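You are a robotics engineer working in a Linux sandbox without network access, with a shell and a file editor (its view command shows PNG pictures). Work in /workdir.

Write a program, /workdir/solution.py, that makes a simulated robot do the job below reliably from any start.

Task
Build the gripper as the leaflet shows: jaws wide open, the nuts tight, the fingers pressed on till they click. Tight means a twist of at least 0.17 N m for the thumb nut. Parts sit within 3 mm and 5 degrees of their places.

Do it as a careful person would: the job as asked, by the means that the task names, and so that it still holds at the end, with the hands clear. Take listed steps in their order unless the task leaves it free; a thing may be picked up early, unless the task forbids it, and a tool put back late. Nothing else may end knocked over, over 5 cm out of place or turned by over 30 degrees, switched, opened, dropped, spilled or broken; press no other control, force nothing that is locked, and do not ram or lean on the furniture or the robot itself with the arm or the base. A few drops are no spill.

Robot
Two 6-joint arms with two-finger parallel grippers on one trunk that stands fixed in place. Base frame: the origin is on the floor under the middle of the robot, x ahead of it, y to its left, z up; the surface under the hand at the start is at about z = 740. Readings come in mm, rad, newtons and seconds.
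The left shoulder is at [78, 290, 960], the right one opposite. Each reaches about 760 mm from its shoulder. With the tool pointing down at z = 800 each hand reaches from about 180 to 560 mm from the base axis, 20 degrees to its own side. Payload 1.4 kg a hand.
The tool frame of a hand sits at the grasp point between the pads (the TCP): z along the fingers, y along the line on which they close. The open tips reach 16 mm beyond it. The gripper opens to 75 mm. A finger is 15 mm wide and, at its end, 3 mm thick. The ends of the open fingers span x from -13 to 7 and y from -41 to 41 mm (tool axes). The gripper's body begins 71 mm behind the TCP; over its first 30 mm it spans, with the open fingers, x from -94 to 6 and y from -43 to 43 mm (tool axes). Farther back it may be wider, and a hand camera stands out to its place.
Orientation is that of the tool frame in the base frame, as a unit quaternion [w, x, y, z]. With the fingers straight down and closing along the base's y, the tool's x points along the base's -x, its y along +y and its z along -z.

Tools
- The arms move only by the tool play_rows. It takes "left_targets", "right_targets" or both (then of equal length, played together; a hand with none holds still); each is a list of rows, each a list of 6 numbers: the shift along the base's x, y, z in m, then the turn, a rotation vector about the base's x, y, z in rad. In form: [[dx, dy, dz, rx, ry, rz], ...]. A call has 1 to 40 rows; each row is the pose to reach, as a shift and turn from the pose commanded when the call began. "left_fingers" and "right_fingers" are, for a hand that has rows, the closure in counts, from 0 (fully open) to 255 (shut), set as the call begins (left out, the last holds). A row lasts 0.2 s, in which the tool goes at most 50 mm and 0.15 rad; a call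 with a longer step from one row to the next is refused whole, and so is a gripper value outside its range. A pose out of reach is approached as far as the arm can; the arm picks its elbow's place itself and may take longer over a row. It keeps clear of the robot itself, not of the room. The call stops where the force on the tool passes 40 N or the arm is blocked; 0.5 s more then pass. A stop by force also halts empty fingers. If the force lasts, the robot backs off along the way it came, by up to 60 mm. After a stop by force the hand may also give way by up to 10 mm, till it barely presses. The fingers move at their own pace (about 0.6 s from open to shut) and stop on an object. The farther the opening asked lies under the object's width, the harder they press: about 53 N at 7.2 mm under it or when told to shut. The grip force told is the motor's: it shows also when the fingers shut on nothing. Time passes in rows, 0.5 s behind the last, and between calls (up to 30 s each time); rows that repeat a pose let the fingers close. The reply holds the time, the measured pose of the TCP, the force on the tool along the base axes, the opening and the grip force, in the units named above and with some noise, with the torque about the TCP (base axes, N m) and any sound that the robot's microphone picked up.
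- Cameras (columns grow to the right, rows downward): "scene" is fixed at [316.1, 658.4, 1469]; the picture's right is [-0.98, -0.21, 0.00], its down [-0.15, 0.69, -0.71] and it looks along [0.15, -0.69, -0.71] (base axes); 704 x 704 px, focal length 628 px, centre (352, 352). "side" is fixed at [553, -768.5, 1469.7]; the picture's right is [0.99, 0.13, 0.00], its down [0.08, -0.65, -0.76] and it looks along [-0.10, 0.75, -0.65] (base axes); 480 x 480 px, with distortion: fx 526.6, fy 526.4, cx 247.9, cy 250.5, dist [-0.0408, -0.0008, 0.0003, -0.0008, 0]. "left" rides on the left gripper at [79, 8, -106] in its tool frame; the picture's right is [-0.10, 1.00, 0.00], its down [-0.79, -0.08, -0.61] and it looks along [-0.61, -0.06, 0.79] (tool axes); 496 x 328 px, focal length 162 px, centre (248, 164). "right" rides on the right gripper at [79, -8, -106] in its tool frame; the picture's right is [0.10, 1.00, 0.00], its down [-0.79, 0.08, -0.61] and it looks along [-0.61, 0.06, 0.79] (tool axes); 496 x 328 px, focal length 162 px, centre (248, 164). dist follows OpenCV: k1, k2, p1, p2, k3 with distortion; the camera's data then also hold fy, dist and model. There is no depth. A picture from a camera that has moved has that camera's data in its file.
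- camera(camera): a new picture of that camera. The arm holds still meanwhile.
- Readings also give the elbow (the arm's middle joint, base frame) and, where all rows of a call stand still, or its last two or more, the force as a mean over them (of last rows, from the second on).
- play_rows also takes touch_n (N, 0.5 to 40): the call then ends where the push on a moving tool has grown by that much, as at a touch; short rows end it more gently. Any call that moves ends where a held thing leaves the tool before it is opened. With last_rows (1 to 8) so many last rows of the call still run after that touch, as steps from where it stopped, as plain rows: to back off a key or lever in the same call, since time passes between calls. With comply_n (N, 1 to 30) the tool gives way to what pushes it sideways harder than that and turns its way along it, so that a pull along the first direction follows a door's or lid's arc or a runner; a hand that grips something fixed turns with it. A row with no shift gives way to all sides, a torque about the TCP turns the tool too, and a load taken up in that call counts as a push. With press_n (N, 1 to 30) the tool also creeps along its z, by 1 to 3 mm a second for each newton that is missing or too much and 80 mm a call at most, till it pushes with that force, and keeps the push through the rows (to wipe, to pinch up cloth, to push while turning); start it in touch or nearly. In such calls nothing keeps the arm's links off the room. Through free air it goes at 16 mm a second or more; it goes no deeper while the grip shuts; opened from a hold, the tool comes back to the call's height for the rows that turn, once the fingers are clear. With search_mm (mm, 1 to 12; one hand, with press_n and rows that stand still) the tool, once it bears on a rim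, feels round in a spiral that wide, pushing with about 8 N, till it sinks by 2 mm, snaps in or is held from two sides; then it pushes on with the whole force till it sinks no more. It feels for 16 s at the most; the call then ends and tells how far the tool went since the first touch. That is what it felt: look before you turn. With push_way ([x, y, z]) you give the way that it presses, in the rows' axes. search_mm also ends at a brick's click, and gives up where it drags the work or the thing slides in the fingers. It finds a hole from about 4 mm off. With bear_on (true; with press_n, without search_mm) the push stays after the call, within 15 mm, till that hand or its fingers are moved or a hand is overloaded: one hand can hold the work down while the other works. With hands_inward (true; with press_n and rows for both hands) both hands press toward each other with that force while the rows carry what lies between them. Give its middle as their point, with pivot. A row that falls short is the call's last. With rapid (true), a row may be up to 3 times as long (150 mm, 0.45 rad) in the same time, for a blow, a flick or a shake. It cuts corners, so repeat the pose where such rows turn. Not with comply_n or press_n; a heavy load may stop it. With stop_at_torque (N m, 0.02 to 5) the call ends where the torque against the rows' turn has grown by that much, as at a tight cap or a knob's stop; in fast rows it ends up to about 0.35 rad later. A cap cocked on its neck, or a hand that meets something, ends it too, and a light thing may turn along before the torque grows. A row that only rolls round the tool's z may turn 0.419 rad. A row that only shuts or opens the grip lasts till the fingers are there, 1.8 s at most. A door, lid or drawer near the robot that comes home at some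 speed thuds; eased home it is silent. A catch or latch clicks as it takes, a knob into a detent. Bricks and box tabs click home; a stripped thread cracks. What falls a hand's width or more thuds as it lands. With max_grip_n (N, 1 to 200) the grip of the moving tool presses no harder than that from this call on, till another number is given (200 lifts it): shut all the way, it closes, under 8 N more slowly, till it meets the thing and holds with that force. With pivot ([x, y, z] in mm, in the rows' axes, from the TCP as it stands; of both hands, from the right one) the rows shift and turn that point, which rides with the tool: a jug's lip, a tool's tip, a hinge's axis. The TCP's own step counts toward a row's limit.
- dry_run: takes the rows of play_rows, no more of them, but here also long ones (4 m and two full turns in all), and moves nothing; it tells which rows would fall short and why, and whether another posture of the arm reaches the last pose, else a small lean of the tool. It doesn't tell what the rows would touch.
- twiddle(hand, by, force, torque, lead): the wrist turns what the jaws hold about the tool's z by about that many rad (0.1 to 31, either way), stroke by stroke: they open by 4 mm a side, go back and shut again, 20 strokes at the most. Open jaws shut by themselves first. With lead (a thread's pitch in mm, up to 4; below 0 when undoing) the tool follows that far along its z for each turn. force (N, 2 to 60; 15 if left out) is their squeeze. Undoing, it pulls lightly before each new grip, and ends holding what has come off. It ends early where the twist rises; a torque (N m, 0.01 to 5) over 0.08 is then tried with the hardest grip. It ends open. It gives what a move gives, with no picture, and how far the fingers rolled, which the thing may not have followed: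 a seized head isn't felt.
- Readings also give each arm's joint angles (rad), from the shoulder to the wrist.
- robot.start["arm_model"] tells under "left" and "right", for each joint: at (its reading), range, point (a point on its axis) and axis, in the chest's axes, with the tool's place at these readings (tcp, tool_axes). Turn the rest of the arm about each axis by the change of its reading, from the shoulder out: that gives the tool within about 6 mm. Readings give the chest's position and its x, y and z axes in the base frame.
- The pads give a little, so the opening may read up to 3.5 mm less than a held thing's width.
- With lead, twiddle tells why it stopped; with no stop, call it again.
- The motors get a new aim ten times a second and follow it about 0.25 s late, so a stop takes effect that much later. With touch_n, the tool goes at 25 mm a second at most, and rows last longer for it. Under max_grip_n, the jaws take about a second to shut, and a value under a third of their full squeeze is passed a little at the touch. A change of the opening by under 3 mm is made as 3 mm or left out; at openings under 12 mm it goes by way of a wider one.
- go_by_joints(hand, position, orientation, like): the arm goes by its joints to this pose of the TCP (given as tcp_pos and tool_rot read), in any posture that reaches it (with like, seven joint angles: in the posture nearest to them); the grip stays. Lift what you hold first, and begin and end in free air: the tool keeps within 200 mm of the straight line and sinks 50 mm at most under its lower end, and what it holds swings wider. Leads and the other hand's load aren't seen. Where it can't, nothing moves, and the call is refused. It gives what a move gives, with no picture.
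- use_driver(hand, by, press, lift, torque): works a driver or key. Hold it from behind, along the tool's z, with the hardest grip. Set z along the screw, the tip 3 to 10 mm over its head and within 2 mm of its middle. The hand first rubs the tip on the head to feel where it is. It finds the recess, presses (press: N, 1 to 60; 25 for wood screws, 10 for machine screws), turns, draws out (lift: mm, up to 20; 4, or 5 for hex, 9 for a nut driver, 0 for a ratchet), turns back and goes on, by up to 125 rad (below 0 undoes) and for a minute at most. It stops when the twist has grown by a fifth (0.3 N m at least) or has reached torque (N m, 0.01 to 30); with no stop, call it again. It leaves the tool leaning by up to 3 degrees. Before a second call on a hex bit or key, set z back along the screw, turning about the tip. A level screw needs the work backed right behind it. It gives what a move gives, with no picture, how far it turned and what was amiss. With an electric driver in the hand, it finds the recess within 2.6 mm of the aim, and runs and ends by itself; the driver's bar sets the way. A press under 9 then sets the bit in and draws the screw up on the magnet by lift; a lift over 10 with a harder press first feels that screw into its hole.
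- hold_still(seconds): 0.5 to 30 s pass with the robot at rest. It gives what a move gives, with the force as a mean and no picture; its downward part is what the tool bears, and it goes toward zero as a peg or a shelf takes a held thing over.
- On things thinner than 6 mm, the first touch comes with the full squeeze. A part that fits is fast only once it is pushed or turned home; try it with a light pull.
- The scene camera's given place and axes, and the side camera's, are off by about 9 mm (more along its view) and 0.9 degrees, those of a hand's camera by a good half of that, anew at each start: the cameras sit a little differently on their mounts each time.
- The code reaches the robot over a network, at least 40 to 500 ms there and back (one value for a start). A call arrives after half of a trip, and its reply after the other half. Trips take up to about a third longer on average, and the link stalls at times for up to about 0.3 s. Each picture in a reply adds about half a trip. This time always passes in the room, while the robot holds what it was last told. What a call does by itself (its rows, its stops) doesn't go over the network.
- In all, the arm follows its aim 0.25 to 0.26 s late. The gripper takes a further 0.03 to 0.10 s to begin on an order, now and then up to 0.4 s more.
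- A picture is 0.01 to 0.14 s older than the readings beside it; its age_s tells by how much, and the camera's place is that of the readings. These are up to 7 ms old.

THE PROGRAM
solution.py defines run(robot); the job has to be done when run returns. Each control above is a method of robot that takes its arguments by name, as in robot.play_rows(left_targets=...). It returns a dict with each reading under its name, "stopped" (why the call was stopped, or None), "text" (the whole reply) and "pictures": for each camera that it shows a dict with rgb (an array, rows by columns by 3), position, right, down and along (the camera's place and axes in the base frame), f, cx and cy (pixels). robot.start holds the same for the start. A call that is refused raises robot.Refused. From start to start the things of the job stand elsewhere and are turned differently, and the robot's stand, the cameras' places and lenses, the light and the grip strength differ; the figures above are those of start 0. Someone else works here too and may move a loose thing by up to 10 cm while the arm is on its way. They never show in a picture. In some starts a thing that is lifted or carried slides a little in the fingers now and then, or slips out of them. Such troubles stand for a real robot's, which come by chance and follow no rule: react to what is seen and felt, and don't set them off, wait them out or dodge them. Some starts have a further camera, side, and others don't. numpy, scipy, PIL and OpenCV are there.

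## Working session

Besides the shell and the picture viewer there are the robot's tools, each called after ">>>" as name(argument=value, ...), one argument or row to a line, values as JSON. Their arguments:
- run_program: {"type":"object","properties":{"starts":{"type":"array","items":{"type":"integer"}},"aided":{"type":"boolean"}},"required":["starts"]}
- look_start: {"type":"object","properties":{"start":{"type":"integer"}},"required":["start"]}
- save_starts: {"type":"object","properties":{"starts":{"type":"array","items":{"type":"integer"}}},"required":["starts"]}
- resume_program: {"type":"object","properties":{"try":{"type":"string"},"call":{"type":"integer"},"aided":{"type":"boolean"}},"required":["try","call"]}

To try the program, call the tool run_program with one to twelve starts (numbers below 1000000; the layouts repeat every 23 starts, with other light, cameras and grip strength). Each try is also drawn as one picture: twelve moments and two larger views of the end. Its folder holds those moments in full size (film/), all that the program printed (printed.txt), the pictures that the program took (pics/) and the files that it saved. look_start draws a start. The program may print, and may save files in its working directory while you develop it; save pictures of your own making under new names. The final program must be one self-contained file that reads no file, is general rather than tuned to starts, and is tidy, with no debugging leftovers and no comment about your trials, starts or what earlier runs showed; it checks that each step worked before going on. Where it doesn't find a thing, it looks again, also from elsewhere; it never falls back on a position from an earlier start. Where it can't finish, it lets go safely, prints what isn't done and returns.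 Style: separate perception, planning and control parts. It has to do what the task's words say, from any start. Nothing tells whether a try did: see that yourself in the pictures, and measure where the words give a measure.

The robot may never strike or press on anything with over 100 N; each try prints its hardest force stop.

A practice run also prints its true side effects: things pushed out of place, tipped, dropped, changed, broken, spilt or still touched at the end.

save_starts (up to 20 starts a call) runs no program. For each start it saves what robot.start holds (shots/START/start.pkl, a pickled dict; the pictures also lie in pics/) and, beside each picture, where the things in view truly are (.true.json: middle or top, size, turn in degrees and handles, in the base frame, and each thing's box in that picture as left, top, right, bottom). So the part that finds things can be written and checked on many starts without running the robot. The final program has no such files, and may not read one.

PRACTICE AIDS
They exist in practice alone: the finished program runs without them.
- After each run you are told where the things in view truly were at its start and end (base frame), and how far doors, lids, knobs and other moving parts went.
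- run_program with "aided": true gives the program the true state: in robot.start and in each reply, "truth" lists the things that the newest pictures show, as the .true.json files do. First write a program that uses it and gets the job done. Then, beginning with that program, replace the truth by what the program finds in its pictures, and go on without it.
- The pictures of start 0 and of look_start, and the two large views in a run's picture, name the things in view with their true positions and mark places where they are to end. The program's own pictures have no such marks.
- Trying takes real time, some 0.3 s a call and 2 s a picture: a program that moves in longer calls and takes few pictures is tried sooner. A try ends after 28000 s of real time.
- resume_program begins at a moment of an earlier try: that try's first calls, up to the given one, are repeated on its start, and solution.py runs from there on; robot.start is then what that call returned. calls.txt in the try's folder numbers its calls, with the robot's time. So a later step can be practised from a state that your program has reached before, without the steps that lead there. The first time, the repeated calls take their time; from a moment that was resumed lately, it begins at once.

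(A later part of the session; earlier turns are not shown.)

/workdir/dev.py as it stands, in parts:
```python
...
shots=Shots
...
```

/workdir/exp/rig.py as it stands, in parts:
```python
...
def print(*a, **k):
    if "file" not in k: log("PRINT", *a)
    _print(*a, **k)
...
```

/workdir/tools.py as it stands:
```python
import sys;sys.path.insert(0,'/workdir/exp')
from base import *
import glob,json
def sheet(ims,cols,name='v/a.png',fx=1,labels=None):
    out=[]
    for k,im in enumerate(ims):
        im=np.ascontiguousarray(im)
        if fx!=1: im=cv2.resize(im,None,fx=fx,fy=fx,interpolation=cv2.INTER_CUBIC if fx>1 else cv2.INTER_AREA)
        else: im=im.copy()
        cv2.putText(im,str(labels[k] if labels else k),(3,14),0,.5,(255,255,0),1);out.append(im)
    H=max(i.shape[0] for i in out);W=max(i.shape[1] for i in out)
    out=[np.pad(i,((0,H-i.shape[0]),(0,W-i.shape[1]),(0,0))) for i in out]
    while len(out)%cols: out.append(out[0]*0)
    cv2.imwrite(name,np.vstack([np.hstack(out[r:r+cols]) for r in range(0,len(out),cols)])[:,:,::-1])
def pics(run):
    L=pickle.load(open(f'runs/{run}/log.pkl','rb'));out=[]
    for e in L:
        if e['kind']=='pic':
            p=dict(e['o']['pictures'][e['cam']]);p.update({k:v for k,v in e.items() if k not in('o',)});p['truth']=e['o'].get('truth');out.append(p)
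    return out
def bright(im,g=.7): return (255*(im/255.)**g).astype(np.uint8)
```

```bash
cd /workdir && cat src/60_arm.py src/70_skills.py
```

```text
# ======================================================================================
# Control, part 1: one arm with soft, sticky joints, its hand and its camera.
# ======================================================================================

FRICTION = np.array([6, 25, 13, 13, 11, 12]) / 1000
SAG = np.array([0, 4, 3.5, 0, 0, 0]) / 1000
BACKLASH = np.array([2.5, 0, 0, 0, 2.5, 0]) / 1000
STIFFNESS = np.array([80, 80, 80, 12, 10, 10]) * 1000.0
RUN_UP = np.array([-18, 0, 0, 0, 36, -24]) / 1000
RUN_UP_HEIGHT = 24.0
WIDEST = 75.0


class Arm:
    """Poses that go in and out are true ones: `errors` holds the offsets of the joints and of the tool."""

    def __init__(self, robot, name):
        self.robot, self.name, self.side = robot, name, SIDES[name]
        self.errors, self.direction, self.pushing = np.zeros(12), np.zeros(6), 0
        self.lead = {1: FRICTION - SAG, -1: -FRICTION - SAG}
        self.read(robot.start)
        self.mount = inverse(self.tool()) @ camera_pose(robot.start["pictures"][name])
        self.command, self.in_step, self.partner = self.tool(), False, None

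    def read(self, reply):
        angles, side = reply[self.name + "_joint angles"], self.side
        rounded = np.array([-side * angles[0], angles[1], angles[3], angles[4], side * (angles[5] - math.pi / 2), -side * angles[6]])
        miss = reply[self.name + "_tcp_pos"] - forward(side, rounded)[:3, 3]
        self.joints = rounded + np.linalg.lstsq(jacobian(side, rounded)[:3], miss, rcond=0.05)[0]
        self.opening = reply[self.name + "_grip_width"]
        self.force = np.array(reply.get(self.name + "_mean force", reply[self.name + "_ft_force"]))
        self.torque = np.array(reply[self.name + "_ft_torque"])
        self.stopped, self.heard = reply.get("stopped"), str(reply.get("heard", ""))
        self.fell_short = "out of reach" in reply.get("text", "")

    def tool(self, errors=None):
        errors = self.errors if errors is None else errors
        return forward(self.side, self.joints + errors[:6] - BACKLASH * self.direction) @ twist(errors[6:])

    def solve(self, tools):
        return backward(self.side, tools @ inverse(twist(self.errors[6:]))) - self.errors[:6]

    def place_of(self, joints):
        return forward(self.side, joints + self.errors[:6]) @ twist(self.errors[6:])

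    def picture(self):
        tool = self.tool()
        picture = Picture(self.robot.camera(camera=self.name)["pictures"][self.name], tool @ self.mount)
        picture.hand = hand_bodies(self.side, self.opening, tool)
        return picture

    def deflection(self, joints, force, torque=(0, 0, 0)):
        """How far the joints' commands must lead for the tool to exert a force in N and a torque in N m."""
        return jacobian(self.side, joints).T @ np.r_[force, 1000 * np.asarray(torque)] / STIFFNESS

    def guess_command(self):
        """After a call that moved the command by itself: infer it from the motors' load."""
        self.command, self.in_step = forward(self.side, self.joints - self.deflection(self.joints, self.force, self.torque)), False

    def get_in_step(self):
        """In free air: give an absolute command, so that the command is known exactly again."""
        if not self.in_step:
            here = forward(self.side, self.joints - SAG)
            x, y, z, w = Rotation.from_matrix(here[:3, :3]).as_quat().tolist()
            try:
                self.read(self.robot.go_by_joints(hand=self.name, position=here[:3, 3].tolist(), orientation=[w, x, y, z]))
                self.command, self.in_step = here, True
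            except self.robot.Refused:
                self.guess_command()

    def play(self, poses, opening=None, **options):
        """Send commanded poses as rows. Tells whether all of them were played."""
        rows, last, pace = [], self.command, 3 if options.get("rapid") else 1
        for goal in poses:
            step = displacement(last, goal)
            count = 1 + int(max(norm(step[:3]) / 48, norm(step[3:]) / 0.145) / pace)
            rows, last = rows + [blend(last, goal, (i + 1) / count) for i in range(count)], goal
        if opening is not None:
            options[self.name + "_fingers"] = int(np.clip(round(255 * (1 - opening / WIDEST)), 0, 255))
        for first in range(0, len(rows), 40):
            chunk = rows[first:first + 40]
            options[self.name + "_targets"] = [(displacement(self.command, row) / (1000, 1000, 1000, 1, 1, 1)).tolist() for row in chunk]
            self.read(self.robot.play_rows(**options))
            self.command = chunk[-1]
            if self.stopped:
                self.command = forward(self.side, self.joints)
                self.in_step = self.partner.in_step = False
                return False
            if self.fell_short:
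                self.guess_command()
                return False
        return True

    def follow(self, path, opening=None, pushes=None, **options):
        """Move the joints through a path, one row each; the commands lead by the friction and by the `pushes` in N."""
        last, lead, poses = self.resting(), -SAG, []
        for joints, push in zip(path, pushes or [0] * len(path)):
            moving = np.abs(joints - last) > 5e-4
            self.direction = np.where(moving, np.sign(joints - last), self.direction)
            lead = np.where(moving, np.where(self.direction > 0, self.lead[1], self.lead[-1]), lead)
            poses.append(forward(self.side, joints + BACKLASH * self.direction + lead + (self.deflection(joints, -push * UP) if push else 0)))
            last = joints
        done = self.play(poses, opening, **options)
        self.pushing = pushes[-1] if pushes and done else 0
        return done

    def line(self, target, start=None, step=35.0):
        """The joint path of a straight move."""
        start = self.tool() if start is None else start
        way = displacement(start, target)
        count = 1 + int(max(norm(way[:3]) / step, norm(way[3:]) / 0.11))
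        return self.reachable([blend(start, target, (i + 1) / count) for i in range(count)])

    def reachable(self, tools):
        path = self.solve(np.array(tools))
        return [joints for joints, room in zip(path, leeway(path + self.errors[:6])) if room > -0.1]

    def descent(self, target, clear, beyond=0.0):
        """A joint path down onto a pose. All joints have a run-up, and from the height `clear` on it is straight."""
        heights = np.r_[np.linspace(clear + RUN_UP_HEIGHT, clear, 5), np.linspace(clear, -beyond, 2 + int((clear + beyond) / 6))[1:]]
        path = self.solve(np.array([raised(target, height) for height in heights]))
        path += RUN_UP * ramp(heights, clear, clear + RUN_UP_HEIGHT)[:, None]
        return list(path[~np.isnan(path).any(1)])

    def land(self, target, clear=0.0, beyond=0.0, lead_in=None, opening=None):
        """Come down on a pose in one steady move, which lets the joints slide rather than stick and slip."""
        path = self.descent(target, clear, beyond)
        if lead_in is None:
            lead_in = self.line(self.place_of(path[0]))
        return self.follow(lead_in + path + path[-1:], opening)

    def learn_friction(self, target):
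        """After a landing in free air: take part of each joint's miss into its lead."""
        miss = np.clip(self.resting() - self.solve(target), -0.008, 0.008)
        for sign in (1, -1):
            self.lead[sign] = self.lead[sign] - 0.25 * np.nan_to_num(miss) * (self.direction == sign)

    def overtravel(self):
        """How far to aim beyond a contact to be sure of a light push in spite of the shoulder's friction."""
        return 0.024 * norm((self.tool()[:3, 3] - shoulder(self.side))[:2])

    def resting(self):
        return self.joints - BACKLASH * self.direction

    def push(self, force, joints=None, opening=None, **options):
        """Change the downward push to `force` in steps of 4 N, with the joints aimed at one place."""
        pushes = list(np.linspace(self.pushing, force, 2 + int(abs(force - self.pushing) / 4))[1:]) + [force] * 2
        return self.follow([self.resting() if joints is None else joints] * len(pushes), opening, pushes, **options)

    def set_jaws(self, opening, **options):
        """Open or shut with the arm relaxed, so that it can give way to what the jaws meet."""
        if self.pushing > 9:
            self.push(4)
        return self.follow([self.resting()] * 3, opening, **options)


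# ======================================================================================
# Control, part 2: looking, picking, putting down and dragging.
# ======================================================================================

CALIBRATION_VIEWS = [(230, 0, 0, 0), (200, 0, 60, 0), (200, 0, -60, 0), (170, 30, 0, 20), (170, 30, 0, -20), (170, 0, 0, 0)]
SEARCH_PLACES = [(x, y) for x in (330, 480, 640) for y in (0, 220, -220, 440, -440)]
PAD_GIVE = 1.4


class Trouble(Exception):
    """A step did not work out; the table has to be looked at anew."""


class Replan(Exception):
    """A close look showed that the plan for a step does not fit."""


class Load:
    """A part in a hand, with its pose in the tool frame."""

    def __init__(self, arm, part, frame):
        self.arm, self.part, self.pose, self.width = arm, part, frame, arm.opening

    def body(self):
        return self.part.shape, self.arm.tool() @ self.pose

    def points(self):
        return apply(self.pose, self.part.shape.edges[::4, :3])

    def tool_for(self, frame):
        return frame @ inverse(self.pose)

    def slipped_out(self):
        return self.arm.opening < self.width - 3


class Handler:
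    """Both arms, what they know of the table, and the part that one of them holds."""

    def __init__(self, robot):
        self.robot = robot
        self.arms = [Arm(robot, name) for name in SIDES]
        self.arms[0].partner, self.arms[1].partner = self.arms[::-1]
        self.world = World(self.arms)
        self.load, self.scene_correction = None, np.eye(4)

    def terrain(self, without=None):
        return Terrain(self.world.bodies(self.load.part if self.load else without))

    def check(self, done, arm):
        if self.load and self.load.slipped_out():
            raise Trouble(f"the {self.load.part.kind} slipped out")
        if not done:
            raise Trouble(arm.stopped or "a pose was out of reach")

    def path_to(self, arm, goal):
        if arm.partner.tool()[0, 3] > 230:
            self.park(arm.partner)
        arm.get_in_step()
        return transit(arm, self.terrain(), goal, *([self.load.points()] if self.load else []))

    def travel(self, arm, tool, opening=None):
        path = self.path_to(arm, arm.solve(tool))
        self.check(arm.follow(path + path[-1:], opening), arm)

    def hover(self, arm, tool, opening=None):
        """Go to a pose in free air and land on it precisely."""
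        path = arm.descent(tool, 0)
        if not path:
            raise Replan
        self.check(arm.land(tool, lead_in=self.path_to(arm, path[0]), opening=opening), arm)
        arm.learn_friction(tool)
        log("hover", displacement(tool, arm.tool()) * (1, 1, 1, 57, 57, 57))

    def rise(self, arm):
        self.check(arm.follow(arm.line(raised(arm.tool(), HOVER), step=20)), arm)

    def park(self, arm):
        if arm.tool()[0, 3] > 200:
            arm.get_in_step()
            arm.follow(transit(arm, self.terrain(), arm.solve(tool_at(arm.side, (170, 525 * arm.side, 950)))), WIDEST)

    def view(self, arm, point, *wishes):
        """A picture of a point by the arm's camera, or None if it has no viewpoint for that."""
        tool = viewpoint(arm, self.terrain(), point, *wishes)
        if tool is None:
            return None
        self.travel(arm, tool, WIDEST)
        return arm.picture()

    def scene(self):
        for arm in self.arms:
            self.park(arm)
        data = self.robot.camera(camera="scene")["pictures"]["scene"]
        return Picture(data, self.scene_correction @ camera_pose(data))

    def calibrate(self, arm, views):
        """Look at the palm from several sides. Tells how many of the pictures showed it."""
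        seen = 0
        for distance, *angles in views:
            picture = self.view(arm, self.world.palm[:3, 3] + DECK * UP, distance, *np.array(angles) * DEG)
            seen += picture is not None and self.world.see_palm(arm, picture) is not None
            keep("calib", picture, arm, self.world.bodies())
        log("errors", arm.name, seen, arm.errors * np.r_[[1000] * 6, 1, 1, 1, 57, 57, 57], self.world.calibration.state[:3])
        return seen

    def sweep(self, near=None):
        """Pictures of the whole table by the hands' cameras, beginning near a place."""
        for place in sorted(SEARCH_PLACES, key=lambda place: -place[1] if near is None else norm(near[:2] - place)):
            picture = self.view(self.arms[int(place[1] < 0)], np.r_[place, TABLE_Z], 240)
            if picture is not None:
                yield picture

    def see_closely(self, arm, part):
        """The part's pose as the hand's camera shows it, and the camera's place. The neighbours are seen too."""
        picture, expected = arm.picture(), part.pose
        if part.kind == "palm" or part in self.world.fitted:
            palm = self.see_palm(arm, picture)
            frame = palm if part.kind == "palm" else palm @ self.world.see_fitted(picture, palm, part).pose
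            return frame, picture.camera[:3, 3]
        fit = self.world.see_loose(picture)[part]
        keep("part", picture, arm, self.world.bodies())
        if fit is None:
            if part not in self.world.loose:
                raise Replan
            self.world.loose.remove(part)
            raise Trouble(f"the {part.kind} is not where it was")
        log("part", part.kind, fit.agreement, fit.samples, displacement(expected, fit.pose) * (1, 1, 1, 57, 57, 57))
        return fit.pose, picture.camera[:3, 3]

    def see_palm(self, arm, picture):
        palm = self.world.see_palm(arm, picture, [self.load.body()] if self.load else [])
        if palm is None:
            keep("nopalm", picture, arm, self.world.bodies())
            raise Trouble("the palm is not seen")
        return palm

    def see_load(self, picture):
        """Refine the pose of the part in the jaws; if it seems to have slid, search more widely."""
        load, tool = self.load, self.load.arm.tool()
        pads, offset = tool @ pose(PAD_CENTRE), inverse(pose(PAD_CENTRE)) @ load.pose
        body, flat = [(load.part.shape, offset)], load.part.kind in ("wheel", "pinion", "nut", "pad")
        fit = fit_pose(picture, body, pads, spread((1.2, 0.25, 0.4 if flat else 1.5), (0.3, 1.0, 0.3)), reaches=(3, 2, 2))
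        log("load", fit.agreement, fit.samples, untwist(inverse(pads) @ fit.pose) * (1, 1, 1, 57, 57, 57))
        if not fit.good(0.75):
            slid = fit_pose(picture, body, pads, spread((4, 0.25, 4), (0.3, 6, 0.3)), search=10, reaches=(5, 3, 2), tries=3)
            log("slid?", slid.agreement, slid.samples, untwist(inverse(pads) @ slid.pose) * (1, 1, 1, 57, 57, 57))
            if slid.agreement > fit.agreement + 0.15:
                fit = slid
        if fit.good(0.7):
            load.pose = inverse(tool) @ fit.pose @ offset

    def take(self, part, move):
        """Shut the jaws on a part."""
        arm, grip = move.arm, move.grip
        loose = part in self.world.loose
        if loose:
            part.pose = move.start
        self.hover(arm, raised(move.start @ grip.tool, HOVER), WIDEST)
        frame, eye = self.see_closely(arm, part)
        if part.kind == "palm" and frame[:3, 0] @ move.start[:3, 0] < 0:
            frame = frame @ HALF_TURN
        if gap(frame, move.start) > 25 or loose and np.isinf(grip_costs(arm, self.terrain(part), [part.pose], [grip], 12, TABLE_TILT, 0.5)):
            raise Replan
        lowest = apply(move.start @ grip.tool, JAW_POINTS)[:, 2].min() - TABLE_Z
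        for _ in range(4):
            target = frame @ grip.tool
            self.check(arm.land(target, clear=14, beyond=arm.overtravel() * (lowest < 2.5), opening=grip.width + 14), arm)
            rise = arm.tool()[2, 3] - target[2, 3] + lowest
            if lowest < 2.5 and abs(rise) < 7:
                sight = apply(frame, part.shape.middle) - eye
                frame = shifted(frame, sight * rise / sight[2])
            miss = target[:3, :3].T @ displacement(frame @ grip.tool, arm.tool())[:3]
            log("landed", rise, miss, arm.force)
            if abs(miss[1]) < 3 and norm(miss[::2]) < 2.2:
                break
        if norm(miss) > 7:
            raise Trouble(f"the jaws did not get around the {part.kind}")
        arm.set_jaws(0, max_grip_n=200)
        log("closed", arm.opening, grip.width)
        if abs(arm.opening + PAD_GIVE - grip.width) > 3:
            raise Trouble(f"the jaws did not shut on the {part.kind} as they should")
        offset = untwist(inverse(frame @ grip.tool) @ arm.tool()) * (1, 0, 1, 0, 1, 0)
        self.load = Load(arm, part, inverse(grip.tool @ twist(offset)))
        if loose:
            self.world.loose.remove(part)

    def let_go(self):
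        load, self.load = self.load, None
        load.arm.set_jaws(load.width + 9)
        self.rise(load.arm)

    def put_down(self, goal):
        load, arm, part = self.load, self.load.arm, self.load.part
        self.hover(arm, raised(load.tool_for(goal), 30))
        picture = arm.picture()
        if part.kind != "palm":
            self.see_load(picture)
            self.world.see_loose(picture, [load.body()])
        keep("load", picture, arm, self.world.bodies() + [load.body()])
        if self.terrain().clearance(goal[None], part.shape.edges[:, :3], 6)[0] < -2:
            raise Trouble("the spot is not free")
        self.check(arm.land(load.tool_for(goal), beyond=0.7 * arm.overtravel()), arm)
        log("put", displacement(goal, load.body()[1]) * (1, 1, 1, 57, 57, 57), arm.force)
        part.lay(pose(load.body()[1][:3, 3], goal[:3, :3]))
        if part.kind == "palm":
            self.world.calibration.move_palm(part.pose)
        else:
            self.world.loose.append(part)
        self.let_go()

    def drag(self, part, plan):
        """Draw a part that no grip reaches towards the robot, with the shut jaws lightly pressed down behind or on it."""
        arm, expected = plan.arm, part.pose
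        self.hover(arm, raised(plan.tool, 45), 36)
        frame, _ = self.see_closely(arm, part)
        plan = plan_drag([arm], self.terrain(part), part)
        if plan is None or gap(frame, expected) > 25:
            raise Replan
        self.hover(arm, raised(plan.tool, 25), 0)
        self.check(arm.land(plan.tool, clear=10, beyond=0.7 * arm.overtravel()), arm)
        log("hook", displacement(plan.tool, arm.tool()) * (1, 1, 1, 57, 57, 57), arm.force)
        path = arm.line(shifted(plan.tool, plan.shift), plan.tool, step=4)
        self.check(arm.follow(path, pushes=[3] * len(path)), arm)
        log("dragged", displacement(shifted(plan.tool, plan.shift), arm.tool()) * (1, 1, 1, 57, 57, 57), arm.force)
        part.pose = shifted(part.pose, 0.85 * plan.shift)
        self.check(arm.follow(arm.line(raised(shifted(arm.tool(), -0.1 * plan.shift), 20), step=10)), arm)
        self.hover(arm, raised(arm.tool(), 30), WIDEST)
        self.see_closely(arm, part)
```

```bash
cd /workdir && cat src/75_fitting.py src/80_job.py
```

```text
# ======================================================================================
# Control, part 3: fitting parts to the palm.
# ======================================================================================

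# Height over its seat at which a part first needs to be in line, and at which it is clear of everything.
ENTRY = {"wheel": (11.8, 30), "pinion": (13.5, 18), "rack": (12, 17), "keeper": (15.6, 20), "nut": (9.0, 14), "finger": (14.9, 19), "pad": (22.8, 27)}
DITHER = [(0, 0), (0, 0), (0.9, 0), (-0.9, 0), (0, 0.9), (0, -0.9)]
STROKE, THREAD_PITCH, THREAD_LENGTH, NUT_GAPE = 1.8, 1.0, 5.5, 31.0
NUT_TWIST, WRIST_FRICTION = 0.25, 0.065  # N m; the task asks for 0.17


class Fitter(Handler):
    def aim(self, place):
        """Look at the held part and its place. Gives the palm's pose and the place as it suits the parts around it."""
        world, load = self.world, self.load
        picture = load.arm.picture()
        palm = self.see_palm(load.arm, picture)
        self.see_load(picture)
        keep("both", picture, load.arm, world.bodies() + [load.body()], seen=palm)
        kind = load.part.kind
        if kind == "rack":
            mate = ([part for part in world.fitted if part.kind == "rack"] or [part for part in world.fitted if part.kind == "pinion"])[0]
            found = world.see_fitted(picture, palm, mate, [load.body()]).pose
            x = travel_of(found) if mate.kind == "rack" else 6.3 + wrap(2.7 - 15 * wrap(heading(found[:, 0]), 30 * DEG), TOOTH_PITCH)
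            log("rack x", x)
            place = pose((min(x, RACK_STOP - 0.7) * np.sign(place[1, 3]), *place[1:3, 3]), place[:3, :3])
        elif kind in BEARERS:
            bearer, offset = BEARERS[kind]
            host = min((part for part in world.fitted if part.kind == bearer), key=lambda part: gap(part.pose @ offset, place))
            fit = world.see_fitted(picture, palm, host, [load.body()])
            if fit.good(0.3):
                place, host.pose = fit.pose @ inverse(host.pose) @ place, fit.pose
        return palm, place

    def height_over(self, seat):
        return (inverse(seat) @ self.load.body()[1])[2, 3]

    def peck(self, place):
        """Come down on the place, looking anew after each miss, until the held part has entered. Gives the place and its seat."""
        load, arm = self.load, self.load.arm
        entry, clear = ENTRY[load.part.kind]
        depth = 1.7 if load.part.kind == "nut" else 3.5
        self.hover(arm, raised(load.tool_for(self.world.palm @ place), clear + 5))
        palm, place = self.aim(place)
        for dither in DITHER:
            seat = palm @ place
            above = load.tool_for(raised(shifted(seat, (*dither, 0)), entry))
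            self.check(arm.land(above, clear - entry, beyond=arm.overtravel()), arm)
            log("peck", displacement(place, inverse(palm) @ load.body()[1]) * (1, 1, 1, 57, 57, 57), arm.force)
            if self.height_over(seat) > entry - 6:
                palm, place = self.aim(place)
                log("seen", displacement(place, inverse(palm) @ load.body()[1]) * (1, 1, 1, 57, 57, 57))
            if self.height_over(palm @ place) < entry - depth:
                return place, palm @ place
        raise Trouble(f"the {load.part.kind} did not enter")

    def lower(self, seat, push):
        """Bring the held part straight down to its seat with a push of so many N. Tells how far above it ends."""
        arm = self.load.arm
        path = arm.line(raised(arm.tool(), -max(self.height_over(seat), 0)), step=5)
        pushes = list(np.linspace(arm.pushing or 4, push, len(path) + 1)) + [push]
        self.check(arm.follow(path + path[-1:] * 2, pushes=pushes), arm)
        log("lowered", push, displacement(seat, self.load.body()[1]) * (1, 1, 1, 57, 57, 57), arm.force)
        return self.height_over(seat)

    def insert(self, place):
        """Fit the held part at a place in the palm's frame."""
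        load, arm, part = self.load, self.load.arm, self.load.part
        if part.kind == "nut":
            copies = np.array([place @ turn for turn in SYMMETRIES["nut"]])
            place = copies[np.nanargmin(np.abs(arm.solve(load.tool_for(self.world.palm @ copies))[:, 5] + STROKE - 0.3))]
        place, seat = self.peck(place)
        if part.kind == "nut":
            self.check(self.turn(arm, load.body()[1][:3, 3], arm.tool(), STROKE - arm.joints[5], 6), arm)
            log("first turn", displacement(seat, load.body()[1]) * (1, 1, 1, 57, 57, 57), arm.force, arm.torque)
        elif part.kind in BEARERS:
            self.press_home(seat)
        elif all(self.lower(seat, push) > 2.5 for push in (6, 11)):
            raise Trouble(f"the {part.kind} did not go all the way down")
        part.pose = raised(place, THREAD_LENGTH * (part.kind == "nut"))
        self.world.fitted.append(part)
        if part.kind == "rack" and not self.world.open_places("rack"):
            self.push_out(part)
        self.let_go()
        self.verify(arm, part)

    def press_home(self, seat):
        arm, part = self.load.arm, self.load.part
        self.lower(seat, 6)
        joints = arm.solve(raised(arm.tool(), -max(self.height_over(seat), 0)))
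        for force in (12, 16, 20, 24, 28):
            done = arm.push(force, joints)
            log("press", force, displacement(seat, self.load.body()[1]) * (1, 1, 1, 57, 57, 57), arm.force, arm.heard)
            if arm.heard:
                part.fast = True
                return
            if not done or gap(seat, self.load.body()[1]) > 7:
                break
        part.fast = part.kind == "pad" and self.height_over(seat) < 2
        if not part.fast:
            raise Trouble(f"the {part.kind} did not click")

    def push_out(self, rack):
        """With the jaws on a rack or on what it bears: slide it to its stop."""
        arm, palm = self.load.arm, self.world.palm
        way = palm[:3, 0] * np.sign(rack.pose[1, 3]) * (RACK_STOP + 1.5 - travel_of(rack.pose))
        arm.push(0)
        path = arm.line(shifted(arm.tool(), way), step=1.5)
        self.check(arm.follow(path + path[-1:]), arm)
        for each in self.world.fitted:
            if each.kind == "rack":
                self.world.slide_rack(each, RACK_STOP - 0.3)

    def widen(self):
        """Open the built gripper's jaws by sliding a rack, or the finger on it, to its stop."""
        world = self.world
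        racks = sorted((part for part in world.fitted if part.kind == "rack"), key=lambda rack: travel_of(rack.pose))
        for rack in racks:
            handle = next((part for part in world.fitted if part.kind == "finger" and part.pose[0, 3] * rack.pose[1, 3] > 0), rack)
            now = world.palm @ handle.pose
            move = best_move(self.arms, self.terrain(handle), Part(handle.kind, now), Goals([now], FITTING_TILT["wheel"]))
            if move:
                self.take(handle, move)
                self.push_out(rack)
                self.let_go()
                return self.verify(move.arm, handle)
        raise Trouble("no rack can be gripped")

    def verify(self, arm, part):
        """With the hand above a part that was fitted: see that it sits at its place, and how far out the racks are."""
        world = self.world
        arm.set_jaws(WIDEST)
        picture = arm.picture()
        palm = self.see_palm(arm, picture)
        for rack in (each for each in world.fitted if each.kind == "rack"):
            fit = world.see_fitted(picture, palm, rack)
            if fit.good(0.35, 30):
                world.slide_rack(rack, travel_of(fit.pose))
        fit = world.see_fitted(picture, palm, part, slack=3)
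        keep("verify", picture, arm, world.bodies(), seen=palm)
        if fit.share > 0.3 and fit.likeness < 0.2:
            world.fitted.remove(part)
            raise Trouble(f"the {part.kind} is not at its place")

    def turn(self, arm, centre, start, angle, push, **options):
        """Turn the tool from `start` clockwise about the vertical through `centre`."""
        shares = np.linspace(0, 1, 2 + int(abs(angle) / 0.135))[1:]
        path = arm.reachable([pose(centre, rot_z(-angle * share)) @ pose(-centre) @ start for share in shares])
        return arm.follow(path + path[-1:], pushes=[push] * (len(path) + 1), **options)

    def over_nut(self, arm, nut, roll):
        """The tool pose at which the tips of the jaws hold a nut by the upper part of its rim."""
        return tool_at(arm.side, (self.world.palm @ nut.pose)[:3, 3] + UP * (JAW_TIP[2] + 7), 0, roll) @ pose((1, 0, 0))

    def regrip(self, arm, nut, roll, squeeze, push):
        """Open the jaws around a nut, roll back, shut them and press down. Gives the tool's pose."""
        start, centre = self.over_nut(arm, nut, roll), (self.world.palm @ nut.pose)[:3, 3]
        angle = wrap(heading(self.over_nut(arm, nut, 0)[:, 0]) - heading(arm.tool()[:, 0])) - roll
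        if abs(angle) > 0.1:
            arm.set_jaws(NUT_GAPE)
            arm.get_in_step()
            self.check(self.turn(arm, centre, self.over_nut(arm, nut, roll + angle), -angle, 0), arm)
        log("back", displacement(start, arm.tool()) * (1, 1, 1, 57, 57, 57))
        self.check(arm.follow([arm.solve(start)] * 8, 0, [0] * 4 + [push / 2] + [push] * 3, max_grip_n=squeeze), arm)
        if abs(arm.opening + PAD_GIVE - 2 * nut.shape.high[0]) > 3:
            raise Trouble("the jaws did not shut on the nut")
        return start

    def tighten(self, arm, nut):
        """Turn a nut on in small steps. Tells whether it then resisted with the twist that is wanted."""
        start, centre, twists = self.regrip(arm, nut, -1.0, 200, 12), (self.world.palm @ nut.pose)[:3, 3], []
        for angle in np.arange(0.08, 2.0, 0.08):
            self.check(self.turn(arm, centre, pose(centre, rot_z(0.08 - angle)) @ pose(-centre) @ start, 0.08, 12), arm)
            twists.append(arm.torque[2] - WRIST_FRICTION)
            if len(twists) > 1 and np.mean(twists[-2:]) > NUT_TWIST:
                break
        log("twists", np.array(twists), displacement(start, arm.tool())[:3], arm.force)
        return np.mean(twists[-2:]) > NUT_TWIST

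    def screw(self, nut):
        """Run a nut down its stud, a few strokes between two looks, and tighten it when it meets the keeper."""
        world = self.world
        arm = min(self.arms, key=lambda arm: norm((world.palm @ nut.pose)[:2, 3] - shoulder(arm.side)[:2]))
        self.hover(arm, raised(self.over_nut(arm, nut, -STROKE), 25), WIDEST)
        picture = arm.picture()
        palm = self.see_palm(arm, picture)
        keep("screw", picture, arm, world.bodies(), seen=palm)
        world.see_fitted(picture, palm, nut, slack=3)
        self.check(arm.land(self.over_nut(arm, nut, -STROKE), clear=12, opening=NUT_GAPE), arm)
        for _ in range(4):
            start = self.regrip(arm, nut, -STROKE, 25, 7)
            free = self.turn(arm, (world.palm @ nut.pose)[:3, 3], start, 2 * STROKE, 7, stop_at_torque=0.15)
            log("stroke", nut.pose[2, 3], displacement(start, arm.tool())[:3], arm.force, arm.torque, arm.opening)
            nut.pose[2, 3] = max(PLACES["nut"][0][2, 3], nut.pose[2, 3] - THREAD_PITCH * STROKE / math.pi)
            if not free and self.tighten(arm, nut):
                nut.fast, nut.pose[2, 3] = True, PLACES["nut"][0][2, 3]
                break
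        arm.set_jaws(NUT_GAPE, max_grip_n=200)
        arm.get_in_step()
        self.rise(arm)
        if nut.fast:
            self.verify(arm, nut)


# ======================================================================================
# The job: find the kit, bring the palm within reach, and follow the leaflet.
# ======================================================================================

WIDE_OPEN = RACK_STOP - 1.8
PATIENCE = {"palm": 14, "wheel": 30, "pinion": 12, "rack": 20, "keeper": 20, "nut": 50, "finger": 24, "pad": 20, "jaws": 6}


class Builder(Fitter):
    def __init__(self, robot):
        super().__init__(robot)
        self.palm_known = self.palm_placed = False
        self.patience, self.in_hand_last = dict(PATIENCE), None

    def get_ready(self):
        for arm in self.arms:
            self.park(arm)
            arm.mount = fit_mount(arm)

    def pictures(self, near=None):
        """Ever more pictures of the table: by the scene camera first, then by the hands'."""
        yield self.scene()
        yield from self.sweep(near)

    def locate_palm(self):
        """Search for the palm, and calibrate both arms and the scene camera on it."""
        world = self.world
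        for picture in self.pictures():
            fit = find_palm(picture, world.assembly())
            log("find palm", fit.agreement, fit.samples, fit.pose[:3, 3])
            keep("findpalm", picture, None, [(PALM, fit.pose)])
            if fit.good(0.5, 60):
                world.calibration.move_palm(fit.pose)
                if self.calibrate_all():
                    return
        raise Trouble("the palm is not found")

    def calibrate_all(self):
        world = self.world
        arms = sorted(self.arms, key=lambda arm: norm(world.palm[:3, 3] - shoulder(arm.side)))
        self.palm_known = any([self.calibrate(arm, CALIBRATION_VIEWS) > 2 for arm in arms])
        if self.palm_known:
            picture = self.scene()
            fit = find_palm(picture, world.assembly(), near=world.palm)
            log("scene palm", fit.agreement, fit.samples, displacement(fit.pose, world.palm) * (1, 1, 1, 57, 57, 57))
            if fit.good(0.5, 60) and gap(fit.pose, world.palm) < 60:
                self.scene_correction = world.palm @ inverse(fit.pose) @ self.scene_correction
        return self.palm_known

    def look_for(self, kinds, near=None):
        """Look over the table until all the parts of these kinds are known."""
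        world = self.world
        for picture in self.pictures(near):
            world.see_loose(picture)
            keep("look", picture, None, world.bodies())
            if all(sum(part.kind == kind and not part.missed for part in world.loose + world.fitted) >= COUNTS[kind] for kind in kinds):
                break
        log("inventory", {kind: sum(part.kind == kind for part in world.loose) for kind in COUNTS})

    def carry(self, part, move):
        log("==", part.kind, move.arm.name, move.cost, "tilt", [round(math.degrees(math.acos(-0.99999 * (at @ move.grip.tool)[2, 2]))) for at in (move.start, move.goal)], move.grip.width, move.start[:3, 3], move.goal[:3, 3])
        self.in_hand_last = part
        self.take(part, move)
        self.rise(move.arm)

    def move_aside(self, part, reserved=()):
        """Bring a part to a free spot, or draw it nearer if no grip reaches it."""
        places = resting_places(Terrain(self.world.bodies(part) + list(reserved)), part.kind, [0, part.rest()[0]])
        move = best_move(self.arms, self.terrain(part), part, Goals(places.reshape(-1, 4, 4)))
        if move is None:
            return self.draw_nearer(part)
        self.carry(part, move)
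        self.put_down(move.goal)

    def draw_nearer(self, part):
        plan = plan_drag(self.arms, self.terrain(part), part)
        if plan is None:
            raise Trouble(f"the {part.kind} cannot be reached")
        log("== drag", part.kind, plan.arm.name, part.middle(), plan.shift)
        self.in_hand_last = part
        self.drag(part, plan)

    def place_palm(self):
        """One step towards having the palm where a hand can work straight down on all of it."""
        world = self.world
        if not self.palm_known:
            self.locate_palm()
            self.look_for(COUNTS)
        palm = Part("palm", world.palm)
        for site, in_the_way in itertools.islice(sites(world), 200):
            if gap(site, palm.pose) < 1:
                self.palm_placed = True
                return
            terrain = Terrain([body for body in world.bodies(palm) if all(body[1] is not part.pose for part in in_the_way)])
            move = best_move(self.arms, terrain, palm, Goals([site, site @ HALF_TURN]))
            if move and in_the_way:
                return self.move_aside(in_the_way[0], [(PALM, site)])
            if move:
                self.carry(palm, move)
                self.put_down(move.goal)
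                self.calibrate_all()
                return
        raise Trouble("the palm cannot be brought within reach")

    def advance(self, kind):
        """Bring one part of a kind to its place, or a move nearer to that."""
        world = self.world
        for part in world.fitted:
            if part.kind == "nut" and not part.fast:
                return self.screw(part)
        if not any(part.kind == kind for part in world.loose):
            self.look_for([kind])
        parts = sorted((part for part in world.loose if part.kind == kind),
                       key=lambda part: (part.missed, part is not self.in_hand_last, min(norm(part.middle() - shoulder(side)) for side in (1, -1))))
        if not parts:
            raise Trouble(f"no {kind} is found")
        palm = world.palm
        for part in parts:
            terrain = self.terrain(part)
            for goals in stages(self.arms, terrain, kind, [palm @ place for place in world.open_places(kind)]):
                move = best_move(self.arms, terrain, part, goals)
                if move:
                    self.carry(part, move)
                    return self.insert(inverse(palm) @ move.goal) if goals.final else self.put_down(move.goal)
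        self.draw_nearer(parts[0])

    def set_aside(self):
        """Leave the held part on a free spot of the table."""
        load, terrain = self.load, self.terrain()
        places = resting_places(terrain, load.part.kind, range(1 if load.part.kind == "keeper" else len(RESTS[load.part.kind]))).reshape(-1, 4, 4)
        costs = Goals(places).leaving_costs(load.arm, terrain, load.part.kind, [Grip(inverse(load.pose), load.width + PAD_GIVE, 0)])
        self.put_down(places[costs.argmin()])

    def recover(self):
        """After a trouble: get the hands clear, and look where things are now."""
        world, lost = self.world, None
        if self.load and (self.load.slipped_out() or self.load.part in world.fitted):
            lost, self.load = self.load, None
        for arm in self.arms:
            if arm.tool()[0, 3] > 200:
                if self.load:
                    arm.push(0)
                else:
                    arm.set_jaws(arm.opening + 9, max_grip_n=200)
                if arm.tool()[2, 3] < TABLE_Z + 120:
                    self.rise(arm)
        if self.load:
            self.set_aside()
        elif self.palm_known:
            self.look_for([self.in_hand_last.kind] if self.in_hand_last and self.in_hand_last.kind in COUNTS else [], lost and lost.body()[1][:3, 3])

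    def to_do(self):
        """The steps of the leaflet that are not done yet, in their order."""
        fitted = self.world.fitted
        steps = ["palm"] * (not self.palm_placed)
        steps += [kind for kind, count in COUNTS.items() if sum(part.kind == kind and part.fast for part in fitted) < count]
        if "rack" not in steps and any(part.kind == "rack" and travel_of(part.pose) < WIDE_OPEN for part in fitted):
            steps.insert(0, "jaws")
        return steps

    def work(self):
        upset = False
        while self.to_do() and self.patience[self.to_do()[0]]:
            step = self.to_do()[0]
            checkpoint(self)
            self.patience[step] -= 1
            try:
                if upset:
                    self.recover()
                elif step == "palm":
                    self.place_palm()
                elif step == "jaws":
                    self.widen()
                else:
                    self.advance(step)
                upset = False
            except Replan:
                log("REPLAN")
                upset = self.load is not None
            except (Trouble, self.robot.Refused) as trouble:
                print(f"Trouble with the {step}: {trouble}")
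                upset = True
        self.finish()

    def finish(self):
        for arm in self.arms:
            self.park(arm)
        print("Not done: " + ", ".join(self.to_do()) if self.to_do() else "The gripper is built.")


def run(robot):
    builder = Builder(robot)
    builder.get_ready()
    builder.work()
```

```bash
cd /workdir && cat build.py dev.py show.py lg.sh tm.py; ls exp runs; ls runs/018_start3 | head -30
```

```text
"""build.py            final file;   build.py dev [state.pkl] ['extra code']   with the logging rig"""
import sys,glob,re
src=''.join(open(f).read() for f in sorted(glob.glob('/workdir/src/[0-9]*.py')))
if sys.argv[1:]:
    src+=open('/workdir/exp/rig.py').read()
    for a in sys.argv[2:]: src+=f'RESUME = {"/workdir/"+a!r}\n' if a.endswith('.pkl') else open(a).read() if a.endswith('.py') else a+'\n'
else: src=re.sub(r'^ *(log|keep|checkpoint)\(.*\n','',src,flags=re.M)
compile(src,'solution.py','exec');open('/workdir/solution.py','w').write(src);print(len(src.splitlines()),'lines')
import glob,pickle,json,sys
def source(upto='99',skip=()):
    return ''.join(open(f).read() for f in sorted(glob.glob('/workdir/src/[0-9]*.py')) if f.split('/')[-1][:2]<=upto and f.split('/')[-1][:2] not in skip)
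for _f in sorted(glob.glob('/workdir/src/[0-9]*.py')): exec(compile(open(_f).read(),_f,'exec'))
np.set_printoptions(precision=2,suppress=True,linewidth=200)
def log(*a): print(*a)
import tools
from tools import sheet,bright,pics
def given(p): return pose(p['position'],np.array([p['right'],p['down'],p['along']]).T)
def draw(pic,bodies,others=(),fx=4,box=None,pad=12,creases=True,gamma=.7):
    o=Outline(pic,bodies,others,creases)
    if box is None:
        px=np.concatenate([pic.project(apply(f,s.corners)) for s,f in bodies])
        H,W=pic.free.shape
        x0,y0=np.clip(px.min(0)-pad,0,[W-20,H-20]).astype(int);x1,y1=np.clip(px.max(0)+pad,[x0+20,y0+20],[W,H]).astype(int)
    else: x0,y0,x1,y1=box
    if fx>50: fx=fx/max(x1-x0,y1-y0)
    im=cv2.resize(bright(pic.rgb[y0:y1,x0:x1],gamma),None,fx=fx,fy=fx,interpolation=cv2.INTER_CUBIC)
    for p,c in zip(o.pixels,o.contour):
        u=((p-[x0,y0]+.5)*fx-.5)*16
        cv2.circle(im,(int(u[0]),int(u[1])),18,(255,255,255) if c else (0,0,255),-1,cv2.LINE_AA,4)
    return im
def keep(*a,**k): pass
def checkpoint(*a): pass
def rundir(run): return sorted(glob.glob(f'/workdir/runs/{run}*'))[-1] if not run.startswith('/') else run
class Shots:
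    def __init__(s,run): s.S=pickle.load(open(rundir(run)+'/log.pkl','rb'))['shots']
    def __len__(s): return len(s.S)
    def __getitem__(s,i):
        d=dict(s.S[i]);d['rgb']=cv2.imdecode(d['png'],1);p=Picture(d,d['camera'])
        if d['hand']: p.hand=hand_bodies(*d['hand'])
        d['pic']=p;d['B']=[(SH_[k],f) for k,f in d['bodies']];return d
shots=Shots
def calls(run): return pickle.load(open(rundir(run)+'/log.pkl','rb'))['log']
SH_=dict(SHAPES,stand=STAND)
# show.py run idx... [z=zoom] [c=cols] [raw] [box=x0,y0,x1,y1]
from dev import *
o=dict(a.split('=') for a in sys.argv[2:] if '=' in a);S=shots(sys.argv[1]);ims=[];I=[int(a) for a in sys.argv[2:] if a.lstrip('-').isdigit()]
for i in I:
    s=S[i];p=s['pic'];H,W=p.free.shape;box=eval(o.get('box',f'0,0,{W},{H}'));z=float(o.get('z',1.5))
    ims.append(draw(p,s['B'],fx=z,box=box,creases=False) if 'raw' not in sys.argv else cv2.resize(bright(p.rgb[box[1]:box[3],box[0]:box[2]]),None,fx=z,fy=z,interpolation=cv2.INTER_CUBIC))
sheet(ims,min(len(I),int(o.get('c',2))),labels=[f"{i} {S.S[i]['tag']} {S.S[i]['time']:.0f}" for i in I])
#!/bin/bash
# lg.sh run from to [exclude regex]
awk -v a=$2 -v b=$3 '$1>=a && $1<=b' $(ls -d runs/$1*|tail -1)/full.txt | grep -vE "^ *[0-9]+ (${4:-hover|palm|back|fitted rack}) " | sed -E 's/np\.float(64|32)//g; s/ +/ /g; s/\[ /[/g; s/ \]/]/g' | cut -c1-${W:-140}
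import pickle,sys,glob,time,numpy as np
for r in sorted(glob.glob(f'runs/{sys.argv[1]}*')):
    L=pickle.load(open(r+'/log.pkl','rb'))['log'];d={}
    for e in L: d.setdefault(e['name'],[]).append(e['t1']-e['t0'])
    print(r,time.strftime('%H:%M:%S',time.gmtime(L[0]['t0'])),time.strftime('%H:%M:%S',time.gmtime(L[-1]['t1'])),'sim',[e['o']['time_s'] for e in L if 'time_s' in e['o']][-1],{k:(len(v),round(sum(v))) for k,v in d.items()},'own',round(L[-1]['t1']-L[0]['t0']-sum(map(sum,d.values()))))
exp:
base.py
e1.py
e2.py
e3.py
e4.py
e5.py
e6.py
rig.py

runs:
003_start0
004_start0
005_start11
005_start12
005_start5
006_start1
006_start2
006_start7
007_start1
007_start7
008_start1
008_start7
009_start3
010_start22
010_start3
011_start3
012_start3
013_start3
014_start3
015_start3
016_start3
017_start3
018_start0
018_start22
018_start3
018_start7
calls.txt
film
film.png
full.txt
log.pkl
pics
printed.txt
solution.py
states
```

View /workdir/v/leaflet.png

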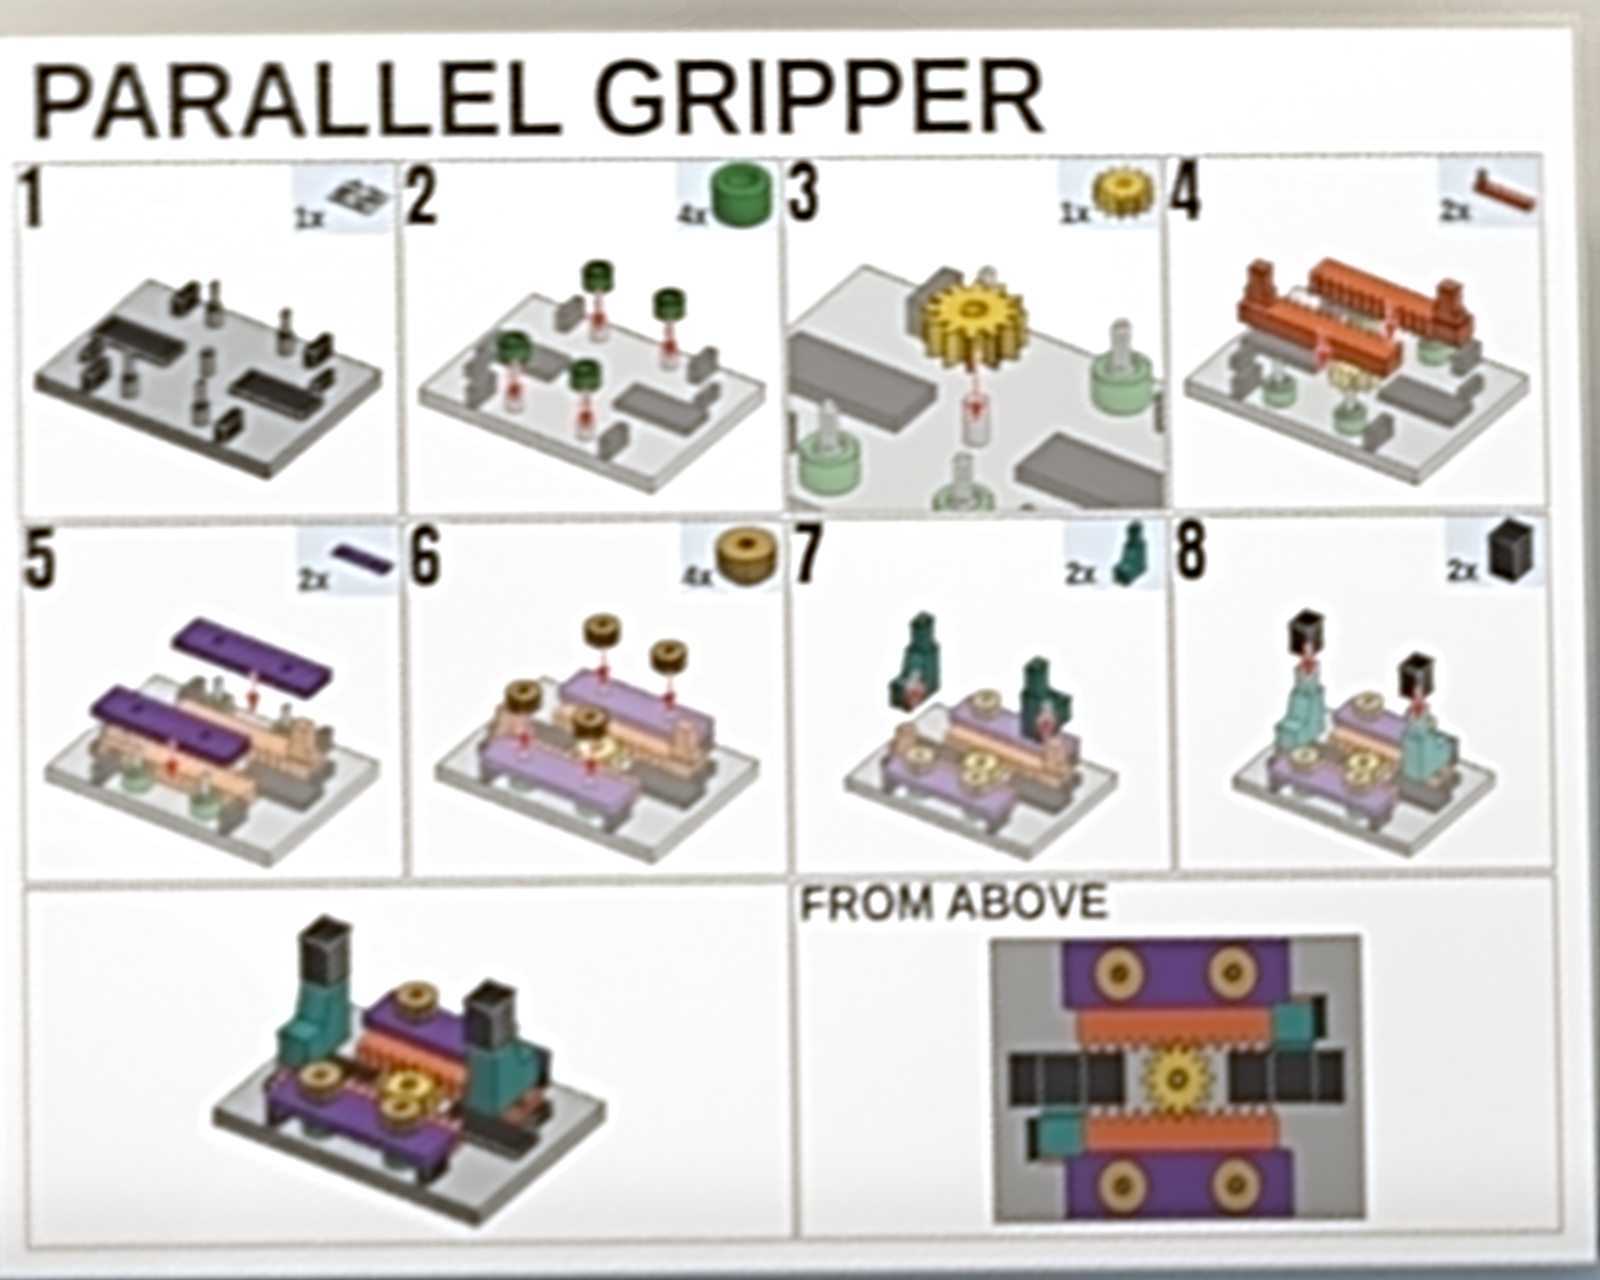

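```bash
cd /workdir && cat exp/rig.py && cat > t35.py <<'E'
from dev import *
for r in ('018_start0','018_start3','018_start7','018_start22'):
    S=shots(r)
    from collections import Counter
    print(r,len(S),Counter(s['tag'] for s in S.S))
    print([ (i,round(s['time'])) for i,s in enumerate(S.S) if s['tag']=='nopalm'])
print(S.S[20].keys())
E
python3 t35.py
```

```text
# ---------------------------------------------------------------- development only
import pickle, time, traceback, sys, io
np.set_printoptions(precision=1, suppress=True, linewidth=200)
LOG, SHOTS, NOW, SPY = [], [], [0.0], [None]
OUT = []
def log(*a):
    print("%4.0f" % NOW[0], *[round(float(x), 2) if isinstance(x, (float, np.floating)) else (np.array2string(x, precision=2) if isinstance(x, np.ndarray) and np.abs(x).max(initial=0) < 1 else x) for x in a], flush=True, file=OUT[0])
_print = print
def print(*a, **k):
    if "file" not in k: log("PRINT", *a)
    _print(*a, **k)
class Spy:
    def __init__(s, robot):
        s.r, s.start, s.Refused, s.truth, s.n = robot, robot.start, robot.Refused, robot.start.get("truth"), 0
    def __getattr__(s, name):
        def call(**kw):
            t0 = time.time(); o = getattr(s.r, name)(**kw)
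            s.n += 1
            NOW[0] = o.get("time_s", NOW[0])
            if o.get("truth"): s.truth = o["truth"]
            LOG.append(dict(name=name, kw=kw, o={k: v for k, v in o.items() if k != "pictures"}, n=s.n, t0=t0, t1=time.time()))
            if o.get("stopped"): log("STOP", s.n, name, o["stopped"][:110])
            extra = [k for k in o if k not in KEYS and not k.startswith(("left", "right", "stop"))]
            if extra: log("call", s.n, name, str({k: o[k] for k in extra})[:250])
            return o
        return call
KEYS = {"arm_model", "stopped", "text", "time_s", "chest position", "chest axes", "truth", "pictures", "taken"}
NAMED = dict(SHAPES, stand=STAND)
def keep(tag, picture, arm, bodies, **kw):
    if picture is None: return
    names = {id(v): k for k, v in NAMED.items()}
    SHOTS.append(dict(tag=tag, png=cv2.imencode(".png", picture.rgb.astype(np.uint8))[1], camera=picture.camera, f=picture.f, cx=picture.centre[0] + .5, cy=picture.centre[1] + .5, time=NOW[0], n=SPY[0].n,
                      hand=arm and (arm.side, arm.opening, arm.tool()), bodies=[(names[id(s)], f.copy()) for s, f in bodies], truth=SPY[0].truth, **kw))
    log("pic", len(SHOTS) - 1, tag)
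def dump():
    pickle.dump(dict(log=LOG, shots=SHOTS), open("log.pkl", "wb"))
class Saver(pickle.Pickler):
    def persistent_id(s, o):
        if o is SPY[0]: return ("robot", "")
        if isinstance(o, Shape): return ("shape", [k for k, v in NAMED.items() if v is o][0])
        if isinstance(o, type) and globals().get(o.__name__) is o and o.__module__ == Shape.__module__: return ("class", o.__name__)
class Loader(pickle.Unpickler):
    def persistent_load(s, p): return SPY[0] if p[0] == "robot" else NAMED[p[1]] if p[0] == "shape" else globals()[p[1]]
def checkpoint(builder):
    import os; os.makedirs("states", exist_ok=True)
    with open("states/%d.pkl" % SPY[0].n, "wb") as f: Saver(f).dump(builder)
    log("-- checkpoint", SPY[0].n, builder.to_do()[:1], "cpu", round(time.process_time()))
RESUME = None
final_run = run
def run(robot):
    SPY[0] = spy = Spy(robot); OUT[:] = [open('full.txt', 'w')]
    try:
        if RESUME:
            spy.n = int(RESUME.split("/")[-1][:-4]); builder = Loader(open(RESUME, "rb")).load(); builder.work()
        else: final_run(spy)
    except Exception:
        log(traceback.format_exc()); _print(traceback.format_exc()[-600:])
    dump()
018_start0 132 Counter({'calib': 36, 'part': 22, 'both': 22, 'verify': 19, 'look': 14, 'screw': 12, 'load': 6, 'findpalm': 1})
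[]
018_start3 108 Counter({'both': 35, 'part': 22, 'verify': 16, 'calib': 12, 'screw': 9, 'load': 7, 'look': 3, 'nopalm': 3, 'findpalm': 1})
[(53, 557), (84, 1244), (87, 1288)]
018_start7 102 Counter({'both': 31, 'calib': 21, 'part': 17, 'verify': 10, 'look': 9, 'screw': 8, 'load': 5, 'findpalm': 1})
[]
018_start22 119 Counter({'both': 30, 'calib': 24, 'verify': 23, 'part': 22, 'screw': 12, 'load': 5, 'look': 2, 'findpalm': 1})
[]
dict_keys(['tag', 'png', 'camera', 'f', 'cx', 'cy', 'time', 'n', 'hand', 'bodies', 'truth'])
```

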